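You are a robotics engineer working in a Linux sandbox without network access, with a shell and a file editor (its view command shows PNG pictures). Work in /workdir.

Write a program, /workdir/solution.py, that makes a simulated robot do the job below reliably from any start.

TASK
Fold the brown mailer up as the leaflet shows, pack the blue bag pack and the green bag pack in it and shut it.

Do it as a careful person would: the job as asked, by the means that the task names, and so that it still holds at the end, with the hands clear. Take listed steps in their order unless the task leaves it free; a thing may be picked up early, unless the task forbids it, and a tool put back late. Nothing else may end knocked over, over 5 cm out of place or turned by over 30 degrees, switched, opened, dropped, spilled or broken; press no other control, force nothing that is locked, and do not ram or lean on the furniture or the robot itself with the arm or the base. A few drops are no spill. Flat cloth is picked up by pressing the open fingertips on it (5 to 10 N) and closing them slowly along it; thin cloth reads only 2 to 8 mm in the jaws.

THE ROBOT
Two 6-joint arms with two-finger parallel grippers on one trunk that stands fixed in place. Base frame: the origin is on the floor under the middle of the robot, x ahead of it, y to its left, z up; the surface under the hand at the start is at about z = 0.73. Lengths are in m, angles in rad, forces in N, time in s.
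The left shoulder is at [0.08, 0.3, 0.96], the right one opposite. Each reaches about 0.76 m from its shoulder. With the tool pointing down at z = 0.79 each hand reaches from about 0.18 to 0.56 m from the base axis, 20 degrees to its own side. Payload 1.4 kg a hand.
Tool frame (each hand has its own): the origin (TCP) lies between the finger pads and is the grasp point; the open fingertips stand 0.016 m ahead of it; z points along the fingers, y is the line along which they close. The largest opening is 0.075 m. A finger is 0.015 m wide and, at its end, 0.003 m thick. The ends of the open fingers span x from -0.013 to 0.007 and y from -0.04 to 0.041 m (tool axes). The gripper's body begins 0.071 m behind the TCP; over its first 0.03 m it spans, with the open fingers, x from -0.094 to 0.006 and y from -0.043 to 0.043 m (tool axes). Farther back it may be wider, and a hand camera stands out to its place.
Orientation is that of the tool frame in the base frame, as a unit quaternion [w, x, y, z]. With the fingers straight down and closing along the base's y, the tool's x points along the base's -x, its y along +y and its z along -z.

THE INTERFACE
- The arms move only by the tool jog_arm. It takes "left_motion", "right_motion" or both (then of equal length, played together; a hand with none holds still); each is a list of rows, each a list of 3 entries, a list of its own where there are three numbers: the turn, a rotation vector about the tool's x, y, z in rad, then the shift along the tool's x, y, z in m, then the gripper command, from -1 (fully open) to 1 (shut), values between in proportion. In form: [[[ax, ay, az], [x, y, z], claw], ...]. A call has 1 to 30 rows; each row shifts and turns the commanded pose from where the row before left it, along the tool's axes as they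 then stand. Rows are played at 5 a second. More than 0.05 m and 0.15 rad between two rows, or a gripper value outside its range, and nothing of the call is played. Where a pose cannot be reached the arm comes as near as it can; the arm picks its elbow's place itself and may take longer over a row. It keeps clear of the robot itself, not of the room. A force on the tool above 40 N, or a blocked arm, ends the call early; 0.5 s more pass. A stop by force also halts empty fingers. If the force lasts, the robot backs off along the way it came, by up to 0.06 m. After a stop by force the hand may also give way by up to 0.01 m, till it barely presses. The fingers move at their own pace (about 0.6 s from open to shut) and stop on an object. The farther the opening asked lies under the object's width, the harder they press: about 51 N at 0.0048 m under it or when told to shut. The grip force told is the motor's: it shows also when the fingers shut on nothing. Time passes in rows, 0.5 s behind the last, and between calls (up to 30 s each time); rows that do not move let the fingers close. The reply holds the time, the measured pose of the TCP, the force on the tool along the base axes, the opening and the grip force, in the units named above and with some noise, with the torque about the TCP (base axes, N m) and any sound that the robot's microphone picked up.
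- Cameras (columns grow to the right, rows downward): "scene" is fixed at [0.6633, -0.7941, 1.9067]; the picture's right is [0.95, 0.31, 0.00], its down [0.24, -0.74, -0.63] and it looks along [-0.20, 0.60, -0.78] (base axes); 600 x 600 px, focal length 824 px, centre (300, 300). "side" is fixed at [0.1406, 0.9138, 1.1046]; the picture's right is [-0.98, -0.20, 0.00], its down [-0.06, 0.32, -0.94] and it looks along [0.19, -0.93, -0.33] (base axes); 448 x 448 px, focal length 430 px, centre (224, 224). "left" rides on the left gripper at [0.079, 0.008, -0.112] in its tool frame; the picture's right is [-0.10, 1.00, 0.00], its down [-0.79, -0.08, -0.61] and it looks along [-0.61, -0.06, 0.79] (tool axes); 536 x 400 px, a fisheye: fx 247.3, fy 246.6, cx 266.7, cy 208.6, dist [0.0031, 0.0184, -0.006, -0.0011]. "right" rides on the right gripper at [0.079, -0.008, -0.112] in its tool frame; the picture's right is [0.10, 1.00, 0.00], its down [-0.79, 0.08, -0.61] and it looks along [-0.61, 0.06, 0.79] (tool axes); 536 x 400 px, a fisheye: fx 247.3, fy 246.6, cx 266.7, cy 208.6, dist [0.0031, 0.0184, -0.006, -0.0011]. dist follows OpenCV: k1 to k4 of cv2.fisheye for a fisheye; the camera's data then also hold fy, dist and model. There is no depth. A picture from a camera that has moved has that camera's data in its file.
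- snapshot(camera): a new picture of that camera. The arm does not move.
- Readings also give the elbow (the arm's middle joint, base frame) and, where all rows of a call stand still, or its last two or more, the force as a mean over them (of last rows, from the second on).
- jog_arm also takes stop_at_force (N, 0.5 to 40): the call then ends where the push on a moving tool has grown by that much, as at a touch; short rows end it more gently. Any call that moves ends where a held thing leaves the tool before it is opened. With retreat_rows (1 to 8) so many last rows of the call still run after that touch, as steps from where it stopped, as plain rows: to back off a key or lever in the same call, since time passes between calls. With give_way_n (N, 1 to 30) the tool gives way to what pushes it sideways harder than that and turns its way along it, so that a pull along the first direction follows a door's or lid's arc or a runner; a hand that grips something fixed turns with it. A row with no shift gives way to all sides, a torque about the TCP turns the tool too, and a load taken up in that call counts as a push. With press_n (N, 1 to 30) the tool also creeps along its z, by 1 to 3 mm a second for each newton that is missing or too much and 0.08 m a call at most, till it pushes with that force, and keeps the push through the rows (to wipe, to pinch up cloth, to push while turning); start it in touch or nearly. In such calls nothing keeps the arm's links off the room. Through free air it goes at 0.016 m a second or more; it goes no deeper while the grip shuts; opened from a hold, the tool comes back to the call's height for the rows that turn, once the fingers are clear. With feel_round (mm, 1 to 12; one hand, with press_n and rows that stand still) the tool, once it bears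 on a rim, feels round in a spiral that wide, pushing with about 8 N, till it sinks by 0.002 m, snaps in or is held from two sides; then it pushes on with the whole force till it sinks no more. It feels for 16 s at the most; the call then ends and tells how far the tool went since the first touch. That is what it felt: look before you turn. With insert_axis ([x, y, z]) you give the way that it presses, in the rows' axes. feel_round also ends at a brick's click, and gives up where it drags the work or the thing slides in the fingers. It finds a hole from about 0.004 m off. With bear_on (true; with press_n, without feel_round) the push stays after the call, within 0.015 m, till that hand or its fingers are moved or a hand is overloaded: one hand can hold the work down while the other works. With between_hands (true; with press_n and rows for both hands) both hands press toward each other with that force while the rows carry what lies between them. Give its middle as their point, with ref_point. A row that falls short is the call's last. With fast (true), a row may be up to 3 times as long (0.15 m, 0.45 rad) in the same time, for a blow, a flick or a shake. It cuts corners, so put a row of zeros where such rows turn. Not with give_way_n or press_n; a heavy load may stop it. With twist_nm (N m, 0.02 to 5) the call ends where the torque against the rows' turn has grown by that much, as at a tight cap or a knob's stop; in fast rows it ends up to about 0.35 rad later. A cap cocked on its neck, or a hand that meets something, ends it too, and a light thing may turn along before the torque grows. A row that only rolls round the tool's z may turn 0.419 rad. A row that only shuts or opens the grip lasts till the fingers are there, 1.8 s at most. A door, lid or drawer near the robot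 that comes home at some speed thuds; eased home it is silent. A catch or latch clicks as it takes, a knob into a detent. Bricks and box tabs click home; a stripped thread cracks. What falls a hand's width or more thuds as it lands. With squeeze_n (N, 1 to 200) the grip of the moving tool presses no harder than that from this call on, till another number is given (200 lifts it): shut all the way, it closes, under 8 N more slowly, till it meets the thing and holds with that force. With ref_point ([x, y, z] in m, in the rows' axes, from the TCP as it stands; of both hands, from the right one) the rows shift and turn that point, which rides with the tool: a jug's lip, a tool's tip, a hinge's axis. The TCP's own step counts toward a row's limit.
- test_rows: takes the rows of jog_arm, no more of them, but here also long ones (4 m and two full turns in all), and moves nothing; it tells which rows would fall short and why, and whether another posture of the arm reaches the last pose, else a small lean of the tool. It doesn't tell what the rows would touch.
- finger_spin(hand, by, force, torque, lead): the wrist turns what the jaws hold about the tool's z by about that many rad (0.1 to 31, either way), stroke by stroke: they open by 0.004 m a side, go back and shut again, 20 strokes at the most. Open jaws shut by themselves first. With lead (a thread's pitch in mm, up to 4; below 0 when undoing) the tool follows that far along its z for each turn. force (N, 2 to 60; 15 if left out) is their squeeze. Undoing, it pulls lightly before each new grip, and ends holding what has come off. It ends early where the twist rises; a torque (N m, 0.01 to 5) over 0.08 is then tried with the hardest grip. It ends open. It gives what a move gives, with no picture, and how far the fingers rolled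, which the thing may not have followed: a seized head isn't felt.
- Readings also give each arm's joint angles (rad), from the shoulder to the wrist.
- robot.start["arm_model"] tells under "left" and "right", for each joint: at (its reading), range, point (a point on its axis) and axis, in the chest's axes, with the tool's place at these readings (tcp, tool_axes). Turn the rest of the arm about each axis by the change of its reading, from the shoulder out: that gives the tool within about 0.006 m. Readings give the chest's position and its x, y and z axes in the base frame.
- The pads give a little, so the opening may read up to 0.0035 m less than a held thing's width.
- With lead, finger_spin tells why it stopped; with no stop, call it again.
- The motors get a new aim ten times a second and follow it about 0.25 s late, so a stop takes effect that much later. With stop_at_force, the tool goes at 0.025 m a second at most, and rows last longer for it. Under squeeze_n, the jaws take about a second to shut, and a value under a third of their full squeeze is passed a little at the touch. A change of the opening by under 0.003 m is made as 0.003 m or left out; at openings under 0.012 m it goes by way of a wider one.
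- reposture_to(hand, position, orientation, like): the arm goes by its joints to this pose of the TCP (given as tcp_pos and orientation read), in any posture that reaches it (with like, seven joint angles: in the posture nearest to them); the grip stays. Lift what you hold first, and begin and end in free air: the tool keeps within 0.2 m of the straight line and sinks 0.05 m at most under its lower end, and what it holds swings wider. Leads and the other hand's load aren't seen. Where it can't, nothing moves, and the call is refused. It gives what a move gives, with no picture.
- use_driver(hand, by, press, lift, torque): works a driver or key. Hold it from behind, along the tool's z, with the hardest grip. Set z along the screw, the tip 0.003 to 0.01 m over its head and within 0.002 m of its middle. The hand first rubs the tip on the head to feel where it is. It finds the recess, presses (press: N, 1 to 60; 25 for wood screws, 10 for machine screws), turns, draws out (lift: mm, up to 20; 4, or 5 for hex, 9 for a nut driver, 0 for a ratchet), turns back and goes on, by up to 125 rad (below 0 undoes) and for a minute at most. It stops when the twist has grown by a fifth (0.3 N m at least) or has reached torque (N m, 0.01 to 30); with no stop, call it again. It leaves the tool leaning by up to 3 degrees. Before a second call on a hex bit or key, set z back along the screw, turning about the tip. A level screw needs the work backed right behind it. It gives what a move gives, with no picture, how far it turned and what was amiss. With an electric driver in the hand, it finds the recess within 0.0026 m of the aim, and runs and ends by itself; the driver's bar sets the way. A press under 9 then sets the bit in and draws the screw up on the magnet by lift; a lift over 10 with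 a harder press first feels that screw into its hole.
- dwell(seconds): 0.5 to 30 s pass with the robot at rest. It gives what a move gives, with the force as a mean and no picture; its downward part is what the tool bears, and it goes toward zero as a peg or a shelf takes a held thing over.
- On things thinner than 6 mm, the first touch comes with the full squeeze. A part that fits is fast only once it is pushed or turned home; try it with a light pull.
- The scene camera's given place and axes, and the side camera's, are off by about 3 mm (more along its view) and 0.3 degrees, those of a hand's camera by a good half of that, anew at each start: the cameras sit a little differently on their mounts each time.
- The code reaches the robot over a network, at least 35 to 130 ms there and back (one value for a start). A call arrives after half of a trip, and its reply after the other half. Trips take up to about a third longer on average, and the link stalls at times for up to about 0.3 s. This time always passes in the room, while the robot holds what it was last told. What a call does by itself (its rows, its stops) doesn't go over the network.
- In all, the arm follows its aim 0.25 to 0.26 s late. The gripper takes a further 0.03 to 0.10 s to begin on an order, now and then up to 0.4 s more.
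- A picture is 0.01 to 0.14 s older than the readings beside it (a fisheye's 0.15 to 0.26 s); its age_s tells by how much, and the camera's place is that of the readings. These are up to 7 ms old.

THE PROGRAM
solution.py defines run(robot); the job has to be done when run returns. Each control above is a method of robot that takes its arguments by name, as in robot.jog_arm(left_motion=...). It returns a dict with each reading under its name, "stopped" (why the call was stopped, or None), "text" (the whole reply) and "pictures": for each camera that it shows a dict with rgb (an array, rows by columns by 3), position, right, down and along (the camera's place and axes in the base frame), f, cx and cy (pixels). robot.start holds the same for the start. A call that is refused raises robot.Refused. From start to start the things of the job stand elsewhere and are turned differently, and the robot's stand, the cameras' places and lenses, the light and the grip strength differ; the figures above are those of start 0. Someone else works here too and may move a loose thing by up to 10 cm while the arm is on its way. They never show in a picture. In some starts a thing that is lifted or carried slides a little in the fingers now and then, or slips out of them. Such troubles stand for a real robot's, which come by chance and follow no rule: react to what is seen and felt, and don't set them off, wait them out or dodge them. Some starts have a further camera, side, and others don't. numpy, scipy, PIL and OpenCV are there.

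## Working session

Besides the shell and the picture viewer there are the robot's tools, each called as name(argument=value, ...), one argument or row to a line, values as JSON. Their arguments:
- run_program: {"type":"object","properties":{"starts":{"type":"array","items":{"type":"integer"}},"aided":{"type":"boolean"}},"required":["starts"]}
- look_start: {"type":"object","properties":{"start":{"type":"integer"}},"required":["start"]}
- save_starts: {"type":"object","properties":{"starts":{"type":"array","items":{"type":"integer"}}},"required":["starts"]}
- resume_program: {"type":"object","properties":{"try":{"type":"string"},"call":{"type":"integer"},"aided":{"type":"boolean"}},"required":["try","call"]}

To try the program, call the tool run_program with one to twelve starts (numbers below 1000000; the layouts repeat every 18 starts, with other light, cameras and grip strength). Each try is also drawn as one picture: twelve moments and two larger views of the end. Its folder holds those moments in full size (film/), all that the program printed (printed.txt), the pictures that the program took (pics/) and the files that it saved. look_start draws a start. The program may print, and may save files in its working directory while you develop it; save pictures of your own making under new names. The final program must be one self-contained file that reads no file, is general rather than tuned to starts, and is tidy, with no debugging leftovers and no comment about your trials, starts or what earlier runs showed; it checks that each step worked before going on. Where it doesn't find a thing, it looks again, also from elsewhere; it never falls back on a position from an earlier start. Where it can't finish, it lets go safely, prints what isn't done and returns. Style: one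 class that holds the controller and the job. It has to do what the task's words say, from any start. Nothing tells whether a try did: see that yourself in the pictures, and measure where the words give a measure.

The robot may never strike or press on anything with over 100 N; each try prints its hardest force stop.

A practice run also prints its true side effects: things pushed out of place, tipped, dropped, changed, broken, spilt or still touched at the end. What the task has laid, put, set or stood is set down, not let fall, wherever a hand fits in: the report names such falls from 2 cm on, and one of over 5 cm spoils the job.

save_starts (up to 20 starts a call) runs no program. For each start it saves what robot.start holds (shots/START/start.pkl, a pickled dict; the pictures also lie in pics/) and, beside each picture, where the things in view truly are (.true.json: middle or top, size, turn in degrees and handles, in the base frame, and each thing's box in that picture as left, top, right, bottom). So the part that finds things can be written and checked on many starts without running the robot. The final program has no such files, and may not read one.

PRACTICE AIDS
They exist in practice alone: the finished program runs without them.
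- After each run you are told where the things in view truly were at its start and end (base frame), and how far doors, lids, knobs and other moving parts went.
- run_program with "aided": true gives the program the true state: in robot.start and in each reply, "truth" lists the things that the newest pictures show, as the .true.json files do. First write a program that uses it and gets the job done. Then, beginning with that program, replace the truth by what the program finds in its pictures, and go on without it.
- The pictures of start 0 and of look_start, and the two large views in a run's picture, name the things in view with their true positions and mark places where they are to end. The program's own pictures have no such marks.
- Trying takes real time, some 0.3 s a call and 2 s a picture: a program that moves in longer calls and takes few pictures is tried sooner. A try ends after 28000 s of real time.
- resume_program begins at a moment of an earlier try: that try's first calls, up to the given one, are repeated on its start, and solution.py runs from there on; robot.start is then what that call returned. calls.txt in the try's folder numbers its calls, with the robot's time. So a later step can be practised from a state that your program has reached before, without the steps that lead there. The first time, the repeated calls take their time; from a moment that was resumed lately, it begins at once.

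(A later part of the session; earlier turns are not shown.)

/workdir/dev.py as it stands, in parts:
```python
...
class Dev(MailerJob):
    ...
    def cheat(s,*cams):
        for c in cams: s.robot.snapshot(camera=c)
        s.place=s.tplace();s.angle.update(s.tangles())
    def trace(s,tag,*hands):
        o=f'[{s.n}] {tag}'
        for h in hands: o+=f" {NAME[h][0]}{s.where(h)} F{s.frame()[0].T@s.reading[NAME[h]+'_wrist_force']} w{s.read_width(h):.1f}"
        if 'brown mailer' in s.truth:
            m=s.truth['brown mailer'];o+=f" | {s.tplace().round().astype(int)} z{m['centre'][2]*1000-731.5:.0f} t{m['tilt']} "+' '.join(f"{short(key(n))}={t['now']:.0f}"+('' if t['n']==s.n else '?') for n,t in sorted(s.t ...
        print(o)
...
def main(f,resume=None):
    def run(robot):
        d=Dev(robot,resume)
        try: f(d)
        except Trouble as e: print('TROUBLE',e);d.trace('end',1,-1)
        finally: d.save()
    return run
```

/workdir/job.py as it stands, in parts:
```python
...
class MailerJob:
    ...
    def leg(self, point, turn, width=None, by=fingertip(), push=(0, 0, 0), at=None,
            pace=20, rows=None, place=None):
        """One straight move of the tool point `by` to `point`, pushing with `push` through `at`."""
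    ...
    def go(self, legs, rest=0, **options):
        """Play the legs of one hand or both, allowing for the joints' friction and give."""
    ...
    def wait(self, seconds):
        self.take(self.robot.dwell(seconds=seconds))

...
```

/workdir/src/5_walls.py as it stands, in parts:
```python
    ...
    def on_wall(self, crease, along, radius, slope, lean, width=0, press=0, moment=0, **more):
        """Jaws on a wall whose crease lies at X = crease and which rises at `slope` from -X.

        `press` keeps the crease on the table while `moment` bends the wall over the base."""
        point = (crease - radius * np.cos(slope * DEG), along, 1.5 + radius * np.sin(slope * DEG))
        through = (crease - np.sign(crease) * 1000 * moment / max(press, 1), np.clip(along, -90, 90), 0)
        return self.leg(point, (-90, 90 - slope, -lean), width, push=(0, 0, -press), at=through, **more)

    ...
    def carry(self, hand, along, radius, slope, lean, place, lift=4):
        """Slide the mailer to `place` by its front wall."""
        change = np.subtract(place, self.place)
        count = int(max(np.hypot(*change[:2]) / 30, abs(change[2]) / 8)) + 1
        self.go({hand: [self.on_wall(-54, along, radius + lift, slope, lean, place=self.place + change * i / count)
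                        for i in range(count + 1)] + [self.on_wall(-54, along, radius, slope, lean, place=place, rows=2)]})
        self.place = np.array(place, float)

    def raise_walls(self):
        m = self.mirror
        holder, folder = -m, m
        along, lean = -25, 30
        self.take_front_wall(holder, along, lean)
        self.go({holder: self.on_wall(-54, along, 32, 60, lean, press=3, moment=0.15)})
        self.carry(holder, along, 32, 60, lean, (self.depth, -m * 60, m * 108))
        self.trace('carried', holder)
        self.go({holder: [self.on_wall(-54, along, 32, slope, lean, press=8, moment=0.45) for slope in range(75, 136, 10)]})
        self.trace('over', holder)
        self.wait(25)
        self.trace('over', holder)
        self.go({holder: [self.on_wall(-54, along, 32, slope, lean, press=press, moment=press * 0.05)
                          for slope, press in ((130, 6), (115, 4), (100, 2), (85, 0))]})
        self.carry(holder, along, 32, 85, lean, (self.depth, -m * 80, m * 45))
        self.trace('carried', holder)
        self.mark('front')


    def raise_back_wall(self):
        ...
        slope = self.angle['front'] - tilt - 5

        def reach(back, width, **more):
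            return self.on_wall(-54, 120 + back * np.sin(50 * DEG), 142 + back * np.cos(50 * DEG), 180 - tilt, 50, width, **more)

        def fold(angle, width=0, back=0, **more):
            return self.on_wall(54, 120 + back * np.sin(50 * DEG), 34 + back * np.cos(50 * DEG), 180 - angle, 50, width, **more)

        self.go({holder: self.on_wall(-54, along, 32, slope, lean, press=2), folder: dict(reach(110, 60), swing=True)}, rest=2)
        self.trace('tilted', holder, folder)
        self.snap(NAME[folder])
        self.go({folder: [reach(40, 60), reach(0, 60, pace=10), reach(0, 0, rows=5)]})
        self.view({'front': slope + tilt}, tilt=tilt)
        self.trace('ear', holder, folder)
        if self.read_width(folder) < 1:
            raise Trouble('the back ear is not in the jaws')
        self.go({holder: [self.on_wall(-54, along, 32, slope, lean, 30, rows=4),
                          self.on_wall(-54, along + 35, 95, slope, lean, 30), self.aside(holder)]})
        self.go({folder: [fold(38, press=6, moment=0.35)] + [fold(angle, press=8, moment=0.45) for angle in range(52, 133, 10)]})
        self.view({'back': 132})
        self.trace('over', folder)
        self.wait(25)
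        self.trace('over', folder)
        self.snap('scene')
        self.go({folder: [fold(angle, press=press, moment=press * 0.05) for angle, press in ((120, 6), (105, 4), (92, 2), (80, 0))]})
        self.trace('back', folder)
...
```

View /workdir/v/a.png

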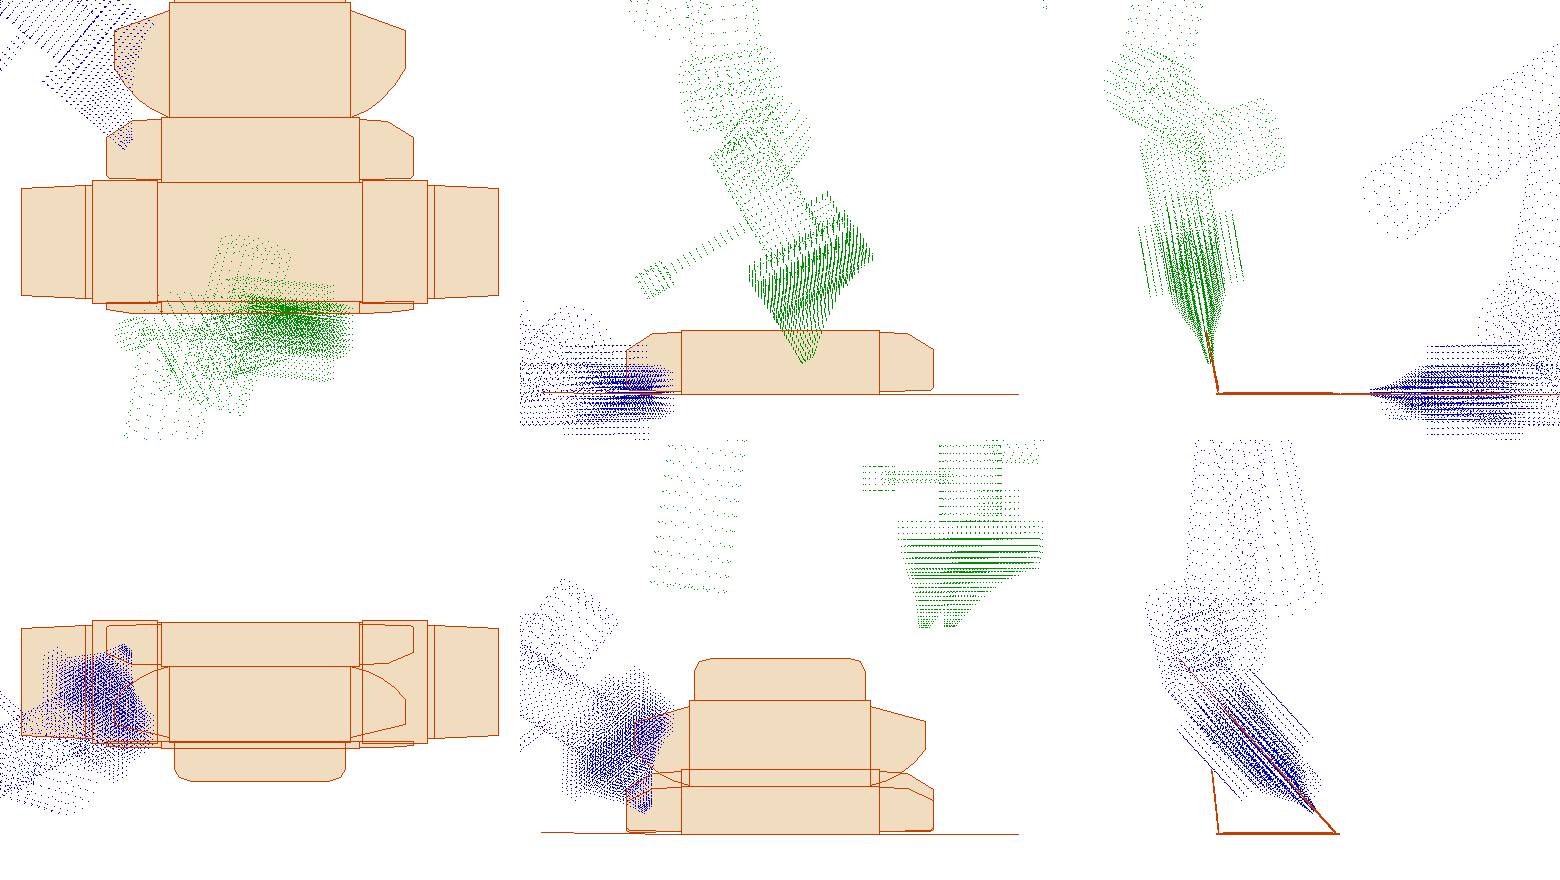

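```bash
cd /workdir; python - <<'E'
s=open('src/5_walls.py').read()
s=s.replace("""        self.carry(holder, along, 32, 85, lean, (self.depth, -m * 80, m * 45))
""","""        self.carry(holder, along, 32, 80, lean, (self.depth, -m * 80, m * 75))
""")
s=s.replace("""        self.go({holder: self.on_wall(-54, along, 32, slope, lean, press=2), folder: dict(reach(110, 60), swing=True)}, rest=2)
""","""        self.carry(holder, along, 32, slope, lean, self.PL, lift=1)
        self.go({folder: dict(reach(110, 60), swing=True)}, rest=2)
""").replace("along + 35, 95","along + 25, 80")
open('src/5_walls.py','w').write(s)
E
cat > solution.py <<'E'
import sys,os; sys.path.insert(0,'/workdir')
from dev import *
def f(d):
    d.PL=eval(os.environ.get('PL','(450,-110,35)'))
    d.angle['front']=84;d.raise_back_wall();d.cheat('scene');d.trace('end')
run=main(f,('030_start14','front'))
E
for p in "(450,-110,35)" "(450,-60,40)" "(450,-150,30)" "(450,-110,45)"; do echo $p; PL=$p python dry.py -v | grep call; done
```

```text
(450,-110,35)
  call 59 (15): lim 0.36 r 3 11; hands 80 1; slab 65 11; body 56 11; tips 22 14; far -444;
  call 60 (18): lim 0.24 l 5 16; hands 80 1; slab 154 1; body 73 16; tips 60 16; far -594;
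  call 61 (20): lim 0.23 l 5 1; hands 80 1; slab 190 15; body 43 15; tips 30 15; far -594;
  call 62 (18): lim 0.31 r 3 7; hands 80 1; slab 60 7; body 55 1; tips 13 1; far -445;
  call 63 (21): lim 0.33 l 5 1; hands 80 1; slab 12 21; body 13 3; tips 20 3; far -584;
  call 65 (11): lim 0.68 l 4 1; hands 80 1; slab 43 1; body 36 1; tips 22 1; far -481;
  call 66 (19): lim 0.35 l 4 19; hands 80 1; slab 134 14; body 39 1; tips 28 1; far -495;
(450,-60,40)
  call 59 (15): lim 0.36 r 3 11; hands 80 1; slab 65 11; body 56 11; tips 22 14; far -444;
  call 60 (16): lim 0.25 l 5 14; hands 80 1; slab 142 8; body 73 14; tips 60 14; far -559;
  call 61 (21): lim 0.23 l 5 2; hands 80 1; slab 164 1; body 43 16; tips 30 16; far -563;
  call 62 (18): lim 0.37 r 4 18; hands 80 1; slab 59 7; body 55 1; tips 13 1; far -454;
  call 63 (21): lim 0.32 l 5 1; hands 80 1; slab 8 21; body 13 3; tips 20 3; far -559;
  call 65 (12): lim 0.56 l 4 1; hands 80 1; slab 29 1; body 35 1; tips 21 1; far -466;
  call 66 (18): lim 0.35 l 4 18; hands 80 1; slab 115 11; body 39 1; tips 28 1; far -478;
(450,-150,30)
  call 59 (16): lim 0.35 r 3 12; hands 80 1; slab 65 11; body 56 11; tips 22 15; far -444;
  call 60 (20): lim 0.24 l 5 18; hands 80 1; slab 157 1; body 73 18; tips 60 18; far -631;
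  call 61 (19): lim 0.23 l 5 1; hands 80 1; slab 214 14; body 43 14; tips 30 14; far -629;
  call 62 (19): lim 0.25 r 3 8; hands 80 1; slab 63 8; body 55 1; tips 13 1; far -438;
  call 63 (21): lim 0.32 l 5 1; hands 80 1; slab 19 21; body 13 3; tips 20 3; far -611;
  call 65 (10): lim 0.75 l 4 1; hands 80 1; slab 55 1; body 36 1; tips 22 1; far -496;
  call 66 (20): lim 0.35 l 4 20; hands 80 1; slab 144 20; body 39 1; tips 28 1; far -512;
(450,-110,45)
  call 59 (17): lim 0.36 r 3 11; hands 80 1; slab 65 11; body 56 11; tips 22 16; far -444;
  call 60 (18): lim 0.26 l 5 16; hands 80 1; slab 128 7; body 73 16; tips 60 16; far -523;
  call 61 (15): lim 0.26 l 5 1; hands 80 1; slab 131 1; body 43 10; tips 30 10; far -523;
  call 62 (17): lim 0.29 r 3 7; hands 80 1; slab 59 7; body 55 1; tips 13 1; far -451;
  call 63 (22): lim 0.47 l 5 1; hands 80 1; slab 7 22; body 13 3; tips 20 3; far -516;
  call 65 (11): lim 0.77 l 3 4; hands 80 1; slab 35 1; body 36 1; tips 22 1; far -452;
  call 66 (19): lim 0.35 l 4 19; hands 80 1; slab 90 8; body 39 1; tips 28 1; far -480;
```

```bash
cd /workdir; sed -i 's/(450,-110,35)/(460,-110,35)/' solution.py; python dry.py | grep call
```

```text
  call 63 (21): lim 0.33 l 5 1; hands 80 1; slab 18 21; body 13 3; tips 20 3; far -594;
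```

resume_program(
  try="030_start14",
  call=58,
  aided=true,
)

```text
start 14: the program ran to its end; ended at 188 s after 4 calls; force stops 0; side effects: order box front is still touched; picture: runs/031_start14/film.png
truly, at the start (base frame, m): brown mailer middle [0.445, -0.003, 0.731], turned -71.0 degrees; blue bag pack middle [0.562, 0.377, 0.738], turned 42.0 degrees; brown mailer inside top [0.449, -0.002, 0.733], turned -71.0 degrees; green bag pack middle [0.608, -0.293, 0.738], turned 153.0 degrees; brown mailer left inner wall middle [0.383, 0.175, 0.731], turned to 0.0 degrees (shut 90.0, open 0.0); brown mailer right inner wall middle [0.507, -0.18, 0.731], turned to 0.0 degrees (shut 90.0, open 0.0); brown mailer right front ear middle [0.405, -0.137, 0.731], turned to -0.0 degrees (shut 90.0, open 0.0)
truly, at the end (base frame, m): brown mailer middle [0.466, -0.11, 0.732], turned -53.0 degrees; blue bag pack middle [0.562, 0.377, 0.738], turned 42.0 degrees; brown mailer inside top [0.469, -0.108, 0.733], turned -53.0 degrees; green bag pack middle [0.634, -0.333, 0.738], turned 164.0 degrees; brown mailer front wall middle [0.409, -0.153, 0.755], turned to 53.3 degrees (shut 90.0, open 0.0); brown mailer left back ear middle [0.465, 0.03, 0.732], turned to 0.9 degrees (shut 90.0, open 0.0); brown mailer right front ear middle [0.475, -0.245, 0.752], turned to -7.1 degrees (shut 90.0, open 0.0); brown mailer left outer wall middle [0.393, -0.012, 0.732], turned to 0.1 degrees (shut 90.0, open 0.0); brown mailer left wall top middle [0.373, 0.015, 0.732], turned to 0.1 degrees (shut 90.0, open 0.0); brown mailer left lid wing middle [0.538, 0.072, 0.732], turned to 0.8 degrees (shut 90.0, open 0.0); brown mailer left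 inner wall middle [0.354, 0.041, 0.732], turned to -0.0 degrees (shut 90.0, open 0.0); brown mailer left front ear middle [0.34, -0.063, 0.752], turned to -7.1 degrees (shut 90.0, open 0.0); brown mailer right outer wall middle [0.539, -0.209, 0.732], turned to 0.3 degrees (shut 90.0, open 0.0); brown mailer back wall middle [0.533, -0.061, 0.732], turned to -0.0 degrees (shut 90.0, open 0.0); brown mailer right wall top middle [0.559, -0.236, 0.732], turned to 0.0 degrees (shut 90.0, open 0.0); brown mailer lid middle [0.599, -0.012, 0.732], turned to 0.4 degrees (shut 90.0, open 0.0)
truly, parts that move: brown mailer left inner wall turns from 90 (shut) to 0 (open) degrees: 0 at the start, 0 to 0 on the way, -0 at the end; brown mailer right inner wall turns from 90 (shut) to 0 (open) degrees: 0 at the start, 0 to 0 on the way, -0 at the end; brown mailer right front ear turns from 90 (shut) to 0 (open) degrees: -0 at the start, -18.9 to 0.8 on the way, -7.1 at the end; brown mailer left lid wing turns from 90 (shut) to 0 (open) degrees: 0 at the start, 0 to 0.8 on the way, 0.8 at the end; brown mailer left back ear turns from 90 (shut) to 0 (open) degrees: 0 at the start, 0 to 0.9 on the way, 0.9 at the end; brown mailer tuck flap turns from 90 (shut) to 0 (open) degrees: 0 at the start, 0 to 0 on the way, 0 at the end; brown mailer lid turns from 90 (shut) to 0 (open) degrees: 0 at the start, 0 to 0.4 on the way, 0.4 at the end; brown mailer left wall top turns from 90 (shut) to 0 (open) degrees: 0.1 at the start, 0.1 to 0.1 on the way, 0.1 at the end
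[60] tilted r[-69.  -27.3  30.2] F[-2.   1.5  2.7] w2.5 l[140.  201.   91.2] F[-6.3  0.8  1.9] w59.8 | [ 466 -110   37] z0 t0 front=53 Lfe=-7 Rfe=-7
[62] ear r[-68.5 -27.8  30. ] F[-2.   1.7  2.5] w2.5 l[ 69.8 119.5  64.9] F[-3.7  3.4  1.9] w0.0 | [ 466 -110   37] z0 t0 front=53 Lfe=-7 Rfe=-7
TROUBLE the back ear is not in the jaws
[62] end l[ 69.8 119.5  64.9] F[-3.7  3.4  1.9] w0.0 r[-68.5 -27.8  30. ] F[-2.   1.7  2.5] w2.5 | [ 466 -110   37] z0 t0 front=53 Lfe=-7 Rfe=-7
```

```bash
cd /workdir; cat > solution.py <<'E'
import sys,os; sys.path.insert(0,'/workdir')
from dev import *
def f(d):
    W=lambda s,w=0,r=32,**k:d.on_wall(-54,-25,r,s,30,w,**k)
    d.go({-1:[W(85,40,rows=4),W(85,40,42,rows=3)]});d.trace('open',-1)
    d.go({-1:[W(85,30,rows=3),W(85,0,rows=4)]});d.trace('shut',-1)
    for s in (70,60,50,40,30):
        d.go({-1:W(s)},rest=2);d.trace(s,-1)
    for r in (45,60,80):
        d.go({-1:d.leg((-82,-25,r),(-90,60,-30),0)},rest=2);d.trace(r,-1)
    d.go({-1:[W(40),W(70),W(70,40,rows=4),W(70,40,42,rows=3)]});d.trace('open',-1)
run=main(f,('030_start14','front'))
E
python dry.py
```

```text
  call 64 (7): lim 0.16 r 4 5; hands 80 1; slab 19 5; body 31 5; tips 17 4; far -390;
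REACH right 2 5 [ 0.4  0.9  2.8 -1.7  1.7  1.4]
  call 65 (7): lim -0.33 r 4 5; hands 80 1; slab 0 3; body 13 5; tips 12 5; far -383;
REACH right 0 2 [ 0.3  1.   2.9 -1.8  1.7  1.4]
  call 66 (4): lim -0.27 r 4 1; hands 80 1; slab 0 1; body 26 1; tips 25 1; far -381;
REACH right 0 2 [ 0.3  0.8  2.9 -1.7  1.7  1.4]
  call 67 (4): lim -0.16 r 4 1; hands 80 1; slab 15 1; body 47 1; tips 46 1; far -381;
  call 68 (4): lim -0.05 r 4 1; hands 80 1; slab 33 1; body 65 1; tips 64 1; far -381;
  call 69 (23): lim 0.07 r 4 1; hands 80 1; slab 19 3; body 31 3; tips 16 4; far -435;
```

resume_program(
  try="030_start14",
  call=58,
  aided=true,
)

```text
start 14: the program ran to its end; ended at 187 s after 6 calls; force stops 0; side effects: order box front is still touched; picture: runs/032_start14/film.png
truly, at the start (base frame, m): brown mailer middle [0.445, -0.003, 0.731], turned -71.0 degrees; blue bag pack middle [0.562, 0.377, 0.738], turned 42.0 degrees; brown mailer inside top [0.449, -0.002, 0.733], turned -71.0 degrees; green bag pack middle [0.608, -0.293, 0.738], turned 153.0 degrees; brown mailer left inner wall middle [0.383, 0.175, 0.731], turned to 0.0 degrees (shut 90.0, open 0.0); brown mailer right inner wall middle [0.507, -0.18, 0.731], turned to 0.0 degrees (shut 90.0, open 0.0); brown mailer right front ear middle [0.405, -0.137, 0.731], turned to -0.0 degrees (shut 90.0, open 0.0)
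truly, at the end (base frame, m): brown mailer middle [0.418, -0.09, 0.74], turned -45.0 degrees; blue bag pack middle [0.562, 0.377, 0.738], turned 42.0 degrees; brown mailer inside top [0.421, -0.087, 0.742], turned -45.0 degrees; green bag pack middle [0.608, -0.296, 0.738], turned 155.0 degrees; brown mailer front wall middle [0.365, -0.144, 0.751], turned to 48.7 degrees (shut 90.0, open 0.0); brown mailer right front ear middle [0.445, -0.224, 0.748], turned to -4.4 degrees (shut 90.0, open 0.0); brown mailer left front ear middle [0.284, -0.064, 0.748], turned to -5.0 degrees (shut 90.0, open 0.0); brown mailer right outer wall middle [0.506, -0.176, 0.74], turned to 0.6 degrees (shut 90.0, open 0.0); brown mailer left outer wall middle [0.331, -0.004, 0.74], turned to 0.1 degrees (shut 90.0, open 0.0); brown mailer right wall top middle [0.529, -0.2, 0.74], turned to -0.0 degrees (shut 90.0, open 0.0); brown mailer back wall middle [0.476, -0.031, 0.752], turned to -0.1 degrees (shut 90.0, open 0.0); brown mailer left wall top middle [0.307, 0.019, 0.74], turned to 0.1 degrees (shut 90.0, open 0.0); brown mailer right inner wall middle [0.552, -0.222, 0.74], turned to -0.0 degrees (shut 90.0, open 0.0); brown mailer right back ear middle [0.556, -0.112, 0.752], turned to 0.4 degrees (shut 90.0, open 0.0); brown mailer left back ear middle [0.394, 0.048, 0.752], turned to 0.9 degrees (shut 90.0, open 0.0); brown mailer left inner wall middle [0.284, 0.042, 0.74], turned to -0.0 degrees (shut 90.0, open 0.0)
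truly, parts that move: brown mailer left inner wall turns from 90 (shut) to 0 (open) degrees: 0 at the start, 0 to 0 on the way, -0 at the end; brown mailer right inner wall turns from 90 (shut) to 0 (open) degrees: 0 at the start, 0 to 0 on the way, -0 at the end; brown mailer right front ear turns from 90 (shut) to 0 (open) degrees: -0 at the start, -7.8 to -0 on the way, -4.4 at the end; brown mailer front wall turns from 90 (shut) to 0 (open) degrees: 84.8 at the start, 48.7 to 86.6 on the way, 48.7 at the end; brown mailer right outer wall turns from 90 (shut) to 0 (open) degrees: 0.4 at the start, 0.1 to 0.6 on the way, 0.6 at the end; brown mailer left front ear turns from 90 (shut) to 0 (open) degrees: -7.8 at the start, -7.8 to -5 on the way, -5 at the end; brown mailer back wall turns from 90 (shut) to 0 (open) degrees: -0 at the start, -0.1 to -0 on the way, -0.1 at the end; brown mailer right wall top turns from 90 (shut) to 0 (open) degrees: 0 at the start, 0 to 0 on the way, -0 at the end
[59] open r[-57.1 -25.2  46.5] F[ 0.6 -0.8 -2.5] w39.6 | [421 -81  47] z0 t0 front=85 Lfe=-8 Rfe=-8
[60] shut r[-62.  -24.5  31.5] F[ 1.2 -0.6  2.1] w2.3 | [416 -88  46] z0 t0 front=87 Lfe=-8 Rfe=-8
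[61] 70 r[-72.2 -25.8  31.8] F[ 2.4  0.1 -3.4] w2.3 | [414 -90  46] z2 t0 front=71 Lfe=-8 Rfe=-8
[62] 60 r[-75.  -28.1  27.9] F[-0.7  0.1  5.5] w2.3 | [418 -90  46] z0 t0 front=61 Lfe=-8 Rfe=-8
[63] 50 r[-78.2 -27.1  24.9] F[0.4 0.7 5.3] w2.3 | [419 -89  45] z0 t1 front=51 Lfe=-6 Rfe=-6
[64] 40 r[-83.5 -27.6  20.6] F[1.8 0.3 3.3] w2.3 | [418 -90  45] z8 t9 front=49 Lfe=-5 Rfe=-4
REACH right 2 5 [ 0.4  0.9  2.8 -1.7  1.7  1.4]
TROUBLE reach
[64] end l[250.  427.7 191.6] F[ 1.1 -0.9  0. ] w75.0 r[-83.5 -27.6  20.6] F[1.8 0.3 3.3] w2.3 | [418 -90  45] z8 t9 front=49 Lfe=-5 Rfe=-4
```

```bash
cd /workdir; cat > solution.py <<'E'
import sys,os; sys.path.insert(0,'/workdir')
from dev import *
def f(d):
    W=lambda s,w=0,r=32,**k:d.on_wall(-54,-25,r,s,30,w,**k)
    d.carry(-1,-25,32,85,30,(450,-60,85))
    for lo,t in ((65,0),(50,0),(35,0),(35,25)):
        d.go({-1:W(lo)},rest=2);d.trace(lo,-1)
        if t: d.wait(t);d.trace(lo,-1)
        d.go({-1:[W(70),W(70,36,rows=4),W(70,44,45,rows=3)]});d.trace('open',-1)
        d.go({-1:[W(70,30,rows=3),W(70,0,rows=4)]})
    for s in (80,90,100):
        d.go({-1:W(s)},rest=2);d.trace(s,-1)
run=main(f,('030_start14','front'))
E
python dry.py
```

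```text
(no output)
```

resume_program(
  try="030_start14",
  call=58,
  aided=true,
)

```text
start 14: the program ran to its end; ended at 238 s after 17 calls; force stops 0; side effects: order box front is still touched; picture: runs/033_start14/film.png
truly, at the start (base frame, m): brown mailer middle [0.445, -0.003, 0.731], turned -71.0 degrees; blue bag pack middle [0.562, 0.377, 0.738], turned 42.0 degrees; brown mailer inside top [0.449, -0.002, 0.733], turned -71.0 degrees; green bag pack middle [0.608, -0.293, 0.738], turned 153.0 degrees; brown mailer left inner wall middle [0.383, 0.175, 0.731], turned to 0.0 degrees (shut 90.0, open 0.0); brown mailer right inner wall middle [0.507, -0.18, 0.731], turned to 0.0 degrees (shut 90.0, open 0.0); brown mailer right front ear middle [0.405, -0.137, 0.731], turned to -0.0 degrees (shut 90.0, open 0.0)
truly, at the end (base frame, m): brown mailer middle [0.477, -0.063, 0.732], turned -4.0 degrees; blue bag pack middle [0.562, 0.377, 0.738], turned 42.0 degrees; brown mailer inside top [0.478, -0.059, 0.733], turned -4.0 degrees; green bag pack middle [0.617, -0.299, 0.738], turned 150.0 degrees; brown mailer front wall middle [0.474, -0.112, 0.76], turned to 99.9 degrees (shut 90.0, open 0.0); brown mailer left front ear middle [0.36, -0.106, 0.76], turned to -5.3 degrees (shut 90.0, open 0.0); brown mailer right front ear middle [0.587, -0.123, 0.76], turned to -5.3 degrees (shut 90.0, open 0.0); brown mailer left outer wall middle [0.355, -0.054, 0.732], turned to 0.3 degrees (shut 90.0, open 0.0); brown mailer back wall middle [0.484, 0.02, 0.732], turned to -0.0 degrees (shut 90.0, open 0.0); brown mailer right outer wall middle [0.6, -0.073, 0.732], turned to 0.0 degrees (shut 90.0, open 0.0);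 brown mailer left wall top middle [0.322, -0.051, 0.732], turned to 0.2 degrees (shut 90.0, open 0.0); brown mailer left back ear middle [0.37, 0.027, 0.732], turned to 1.2 degrees (shut 90.0, open 0.0); brown mailer right wall top middle [0.633, -0.075, 0.732], turned to 0.0 degrees (shut 90.0, open 0.0); brown mailer right back ear middle [0.597, 0.01, 0.732], turned to 0.3 degrees (shut 90.0, open 0.0); brown mailer left inner wall middle [0.29, -0.049, 0.732], turned to 0.0 degrees (shut 90.0, open 0.0); brown mailer right inner wall middle [0.665, -0.077, 0.732], turned to 0.0 degrees (shut 90.0, open 0.0)
truly, parts that move: brown mailer left inner wall turns from 90 (shut) to 0 (open) degrees: 0 at the start, 0 to 0 on the way, 0 at the end; brown mailer right inner wall turns from 90 (shut) to 0 (open) degrees: 0 at the start, 0 to 0 on the way, 0 at the end; brown mailer right front ear turns from 90 (shut) to 0 (open) degrees: -0 at the start, -7.8 to -0 on the way, -5.3 at the end; brown mailer front wall turns from 90 (shut) to 0 (open) degrees: 84.8 at the start, 49.3 to 99.9 on the way, 99.9 at the end; brown mailer right outer wall turns from 90 (shut) to 0 (open) degrees: 0.4 at the start, 0 to 0.4 on the way, 0 at the end; brown mailer left front ear turns from 90 (shut) to 0 (open) degrees: -7.8 at the start, -7.8 to -3.8 on the way, -5.3 at the end; brown mailer back wall turns from 90 (shut) to 0 (open) degrees: -0 at the start, -0.2 to -0 on the way, -0 at the end; brown mailer right wall top turns from 90 (shut) to 0 (open) degrees: 0 at the start, -0.1 to 0 on the way, 0 at the end
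[60] 65 r[-73.8 -27.7  34.1] F[-1.   0.3  6.2] w2.5 | [455 -68  85] z0 t0 front=65 Lfe=-8 Rfe=-8
[61] open r[-71.9 -32.2  49.7] F[ 0.9 -1.2 -1.7] w43.7 | [455 -68  85] z0 t0 front=69 Lfe=-8 Rfe=-8
[63] 50 r[-80.8 -25.4  26. ] F[-0.8  0.   4.7] w2.3 | [457 -68  85] z2 t1 front=52 Lfe=-6 Rfe=-6
[64] open r[-73.5 -29.3  46.3] F[ 1.7 -2.1 -2.7] w44.4 | [459 -60  87] z0 t0 front=69 Lfe=-6 Rfe=-6
[66] 35 r[-87.7 -25.   18.8] F[-0.1 -1.   3.6] w2.3 | [464 -72  85] z14 t14 front=49 Lfe=-4 Rfe=-4
[67] open r[-73.6 -29.3  46.3] F[ 1.7 -0.9 -2.7] w44.4 | [468 -60  87] z0 t0 front=69 Lfe=-5 Rfe=-5
[69] 35 r[-86.1 -27.   20.7] F[-0.5 -0.8  3.9] w2.3 | [471 -70  86] z14 t14 front=50 Lfe=-4 Rfe=-4
[70] 35 r[-87.  -26.8  20.7] F[ 0.9 -1.5  3.9] w2.3 | [471 -70  85] z14 t14 front=50 Lfe=-4 Rfe=-4
[71] open r[-73.5 -30.3  47.3] F[ 1.6 -1.1 -1.9] w44.4 | [473 -59  87] z0 t0 front=69 Lfe=-5 Rfe=-5
[73] 80 r[-58.7 -25.5  33.4] F[-2.   4.2  1.9] w2.3 | [476 -63  87] z0 t0 front=80 Lfe=-5 Rfe=-5
[74] 90 r[-52.8 -25.4  33.8] F[-3.3  4.2  1.1] w2.3 | [476 -63  86] z0 t0 front=90 Lfe=-5 Rfe=-5
[75] 100 r[-48.  -25.8  32.9] F[-3.9  3.3  0.5] w2.3 | [477 -63  86] z0 t0 front=100 Lfe=-5 Rfe=-5
```

```bash
cd /workdir && ls
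```

```text
__pycache__
blank.py
build.py
ctl.py
dev.py
dry.py
ex.py
fik.py
job.py
kin.py
lg.py
model.py
mont.py
old
pics
runs
s1.py
s2.py
s3.py
s4.py
shots
show.py
solution.py
src
start0
v
vis.py
```

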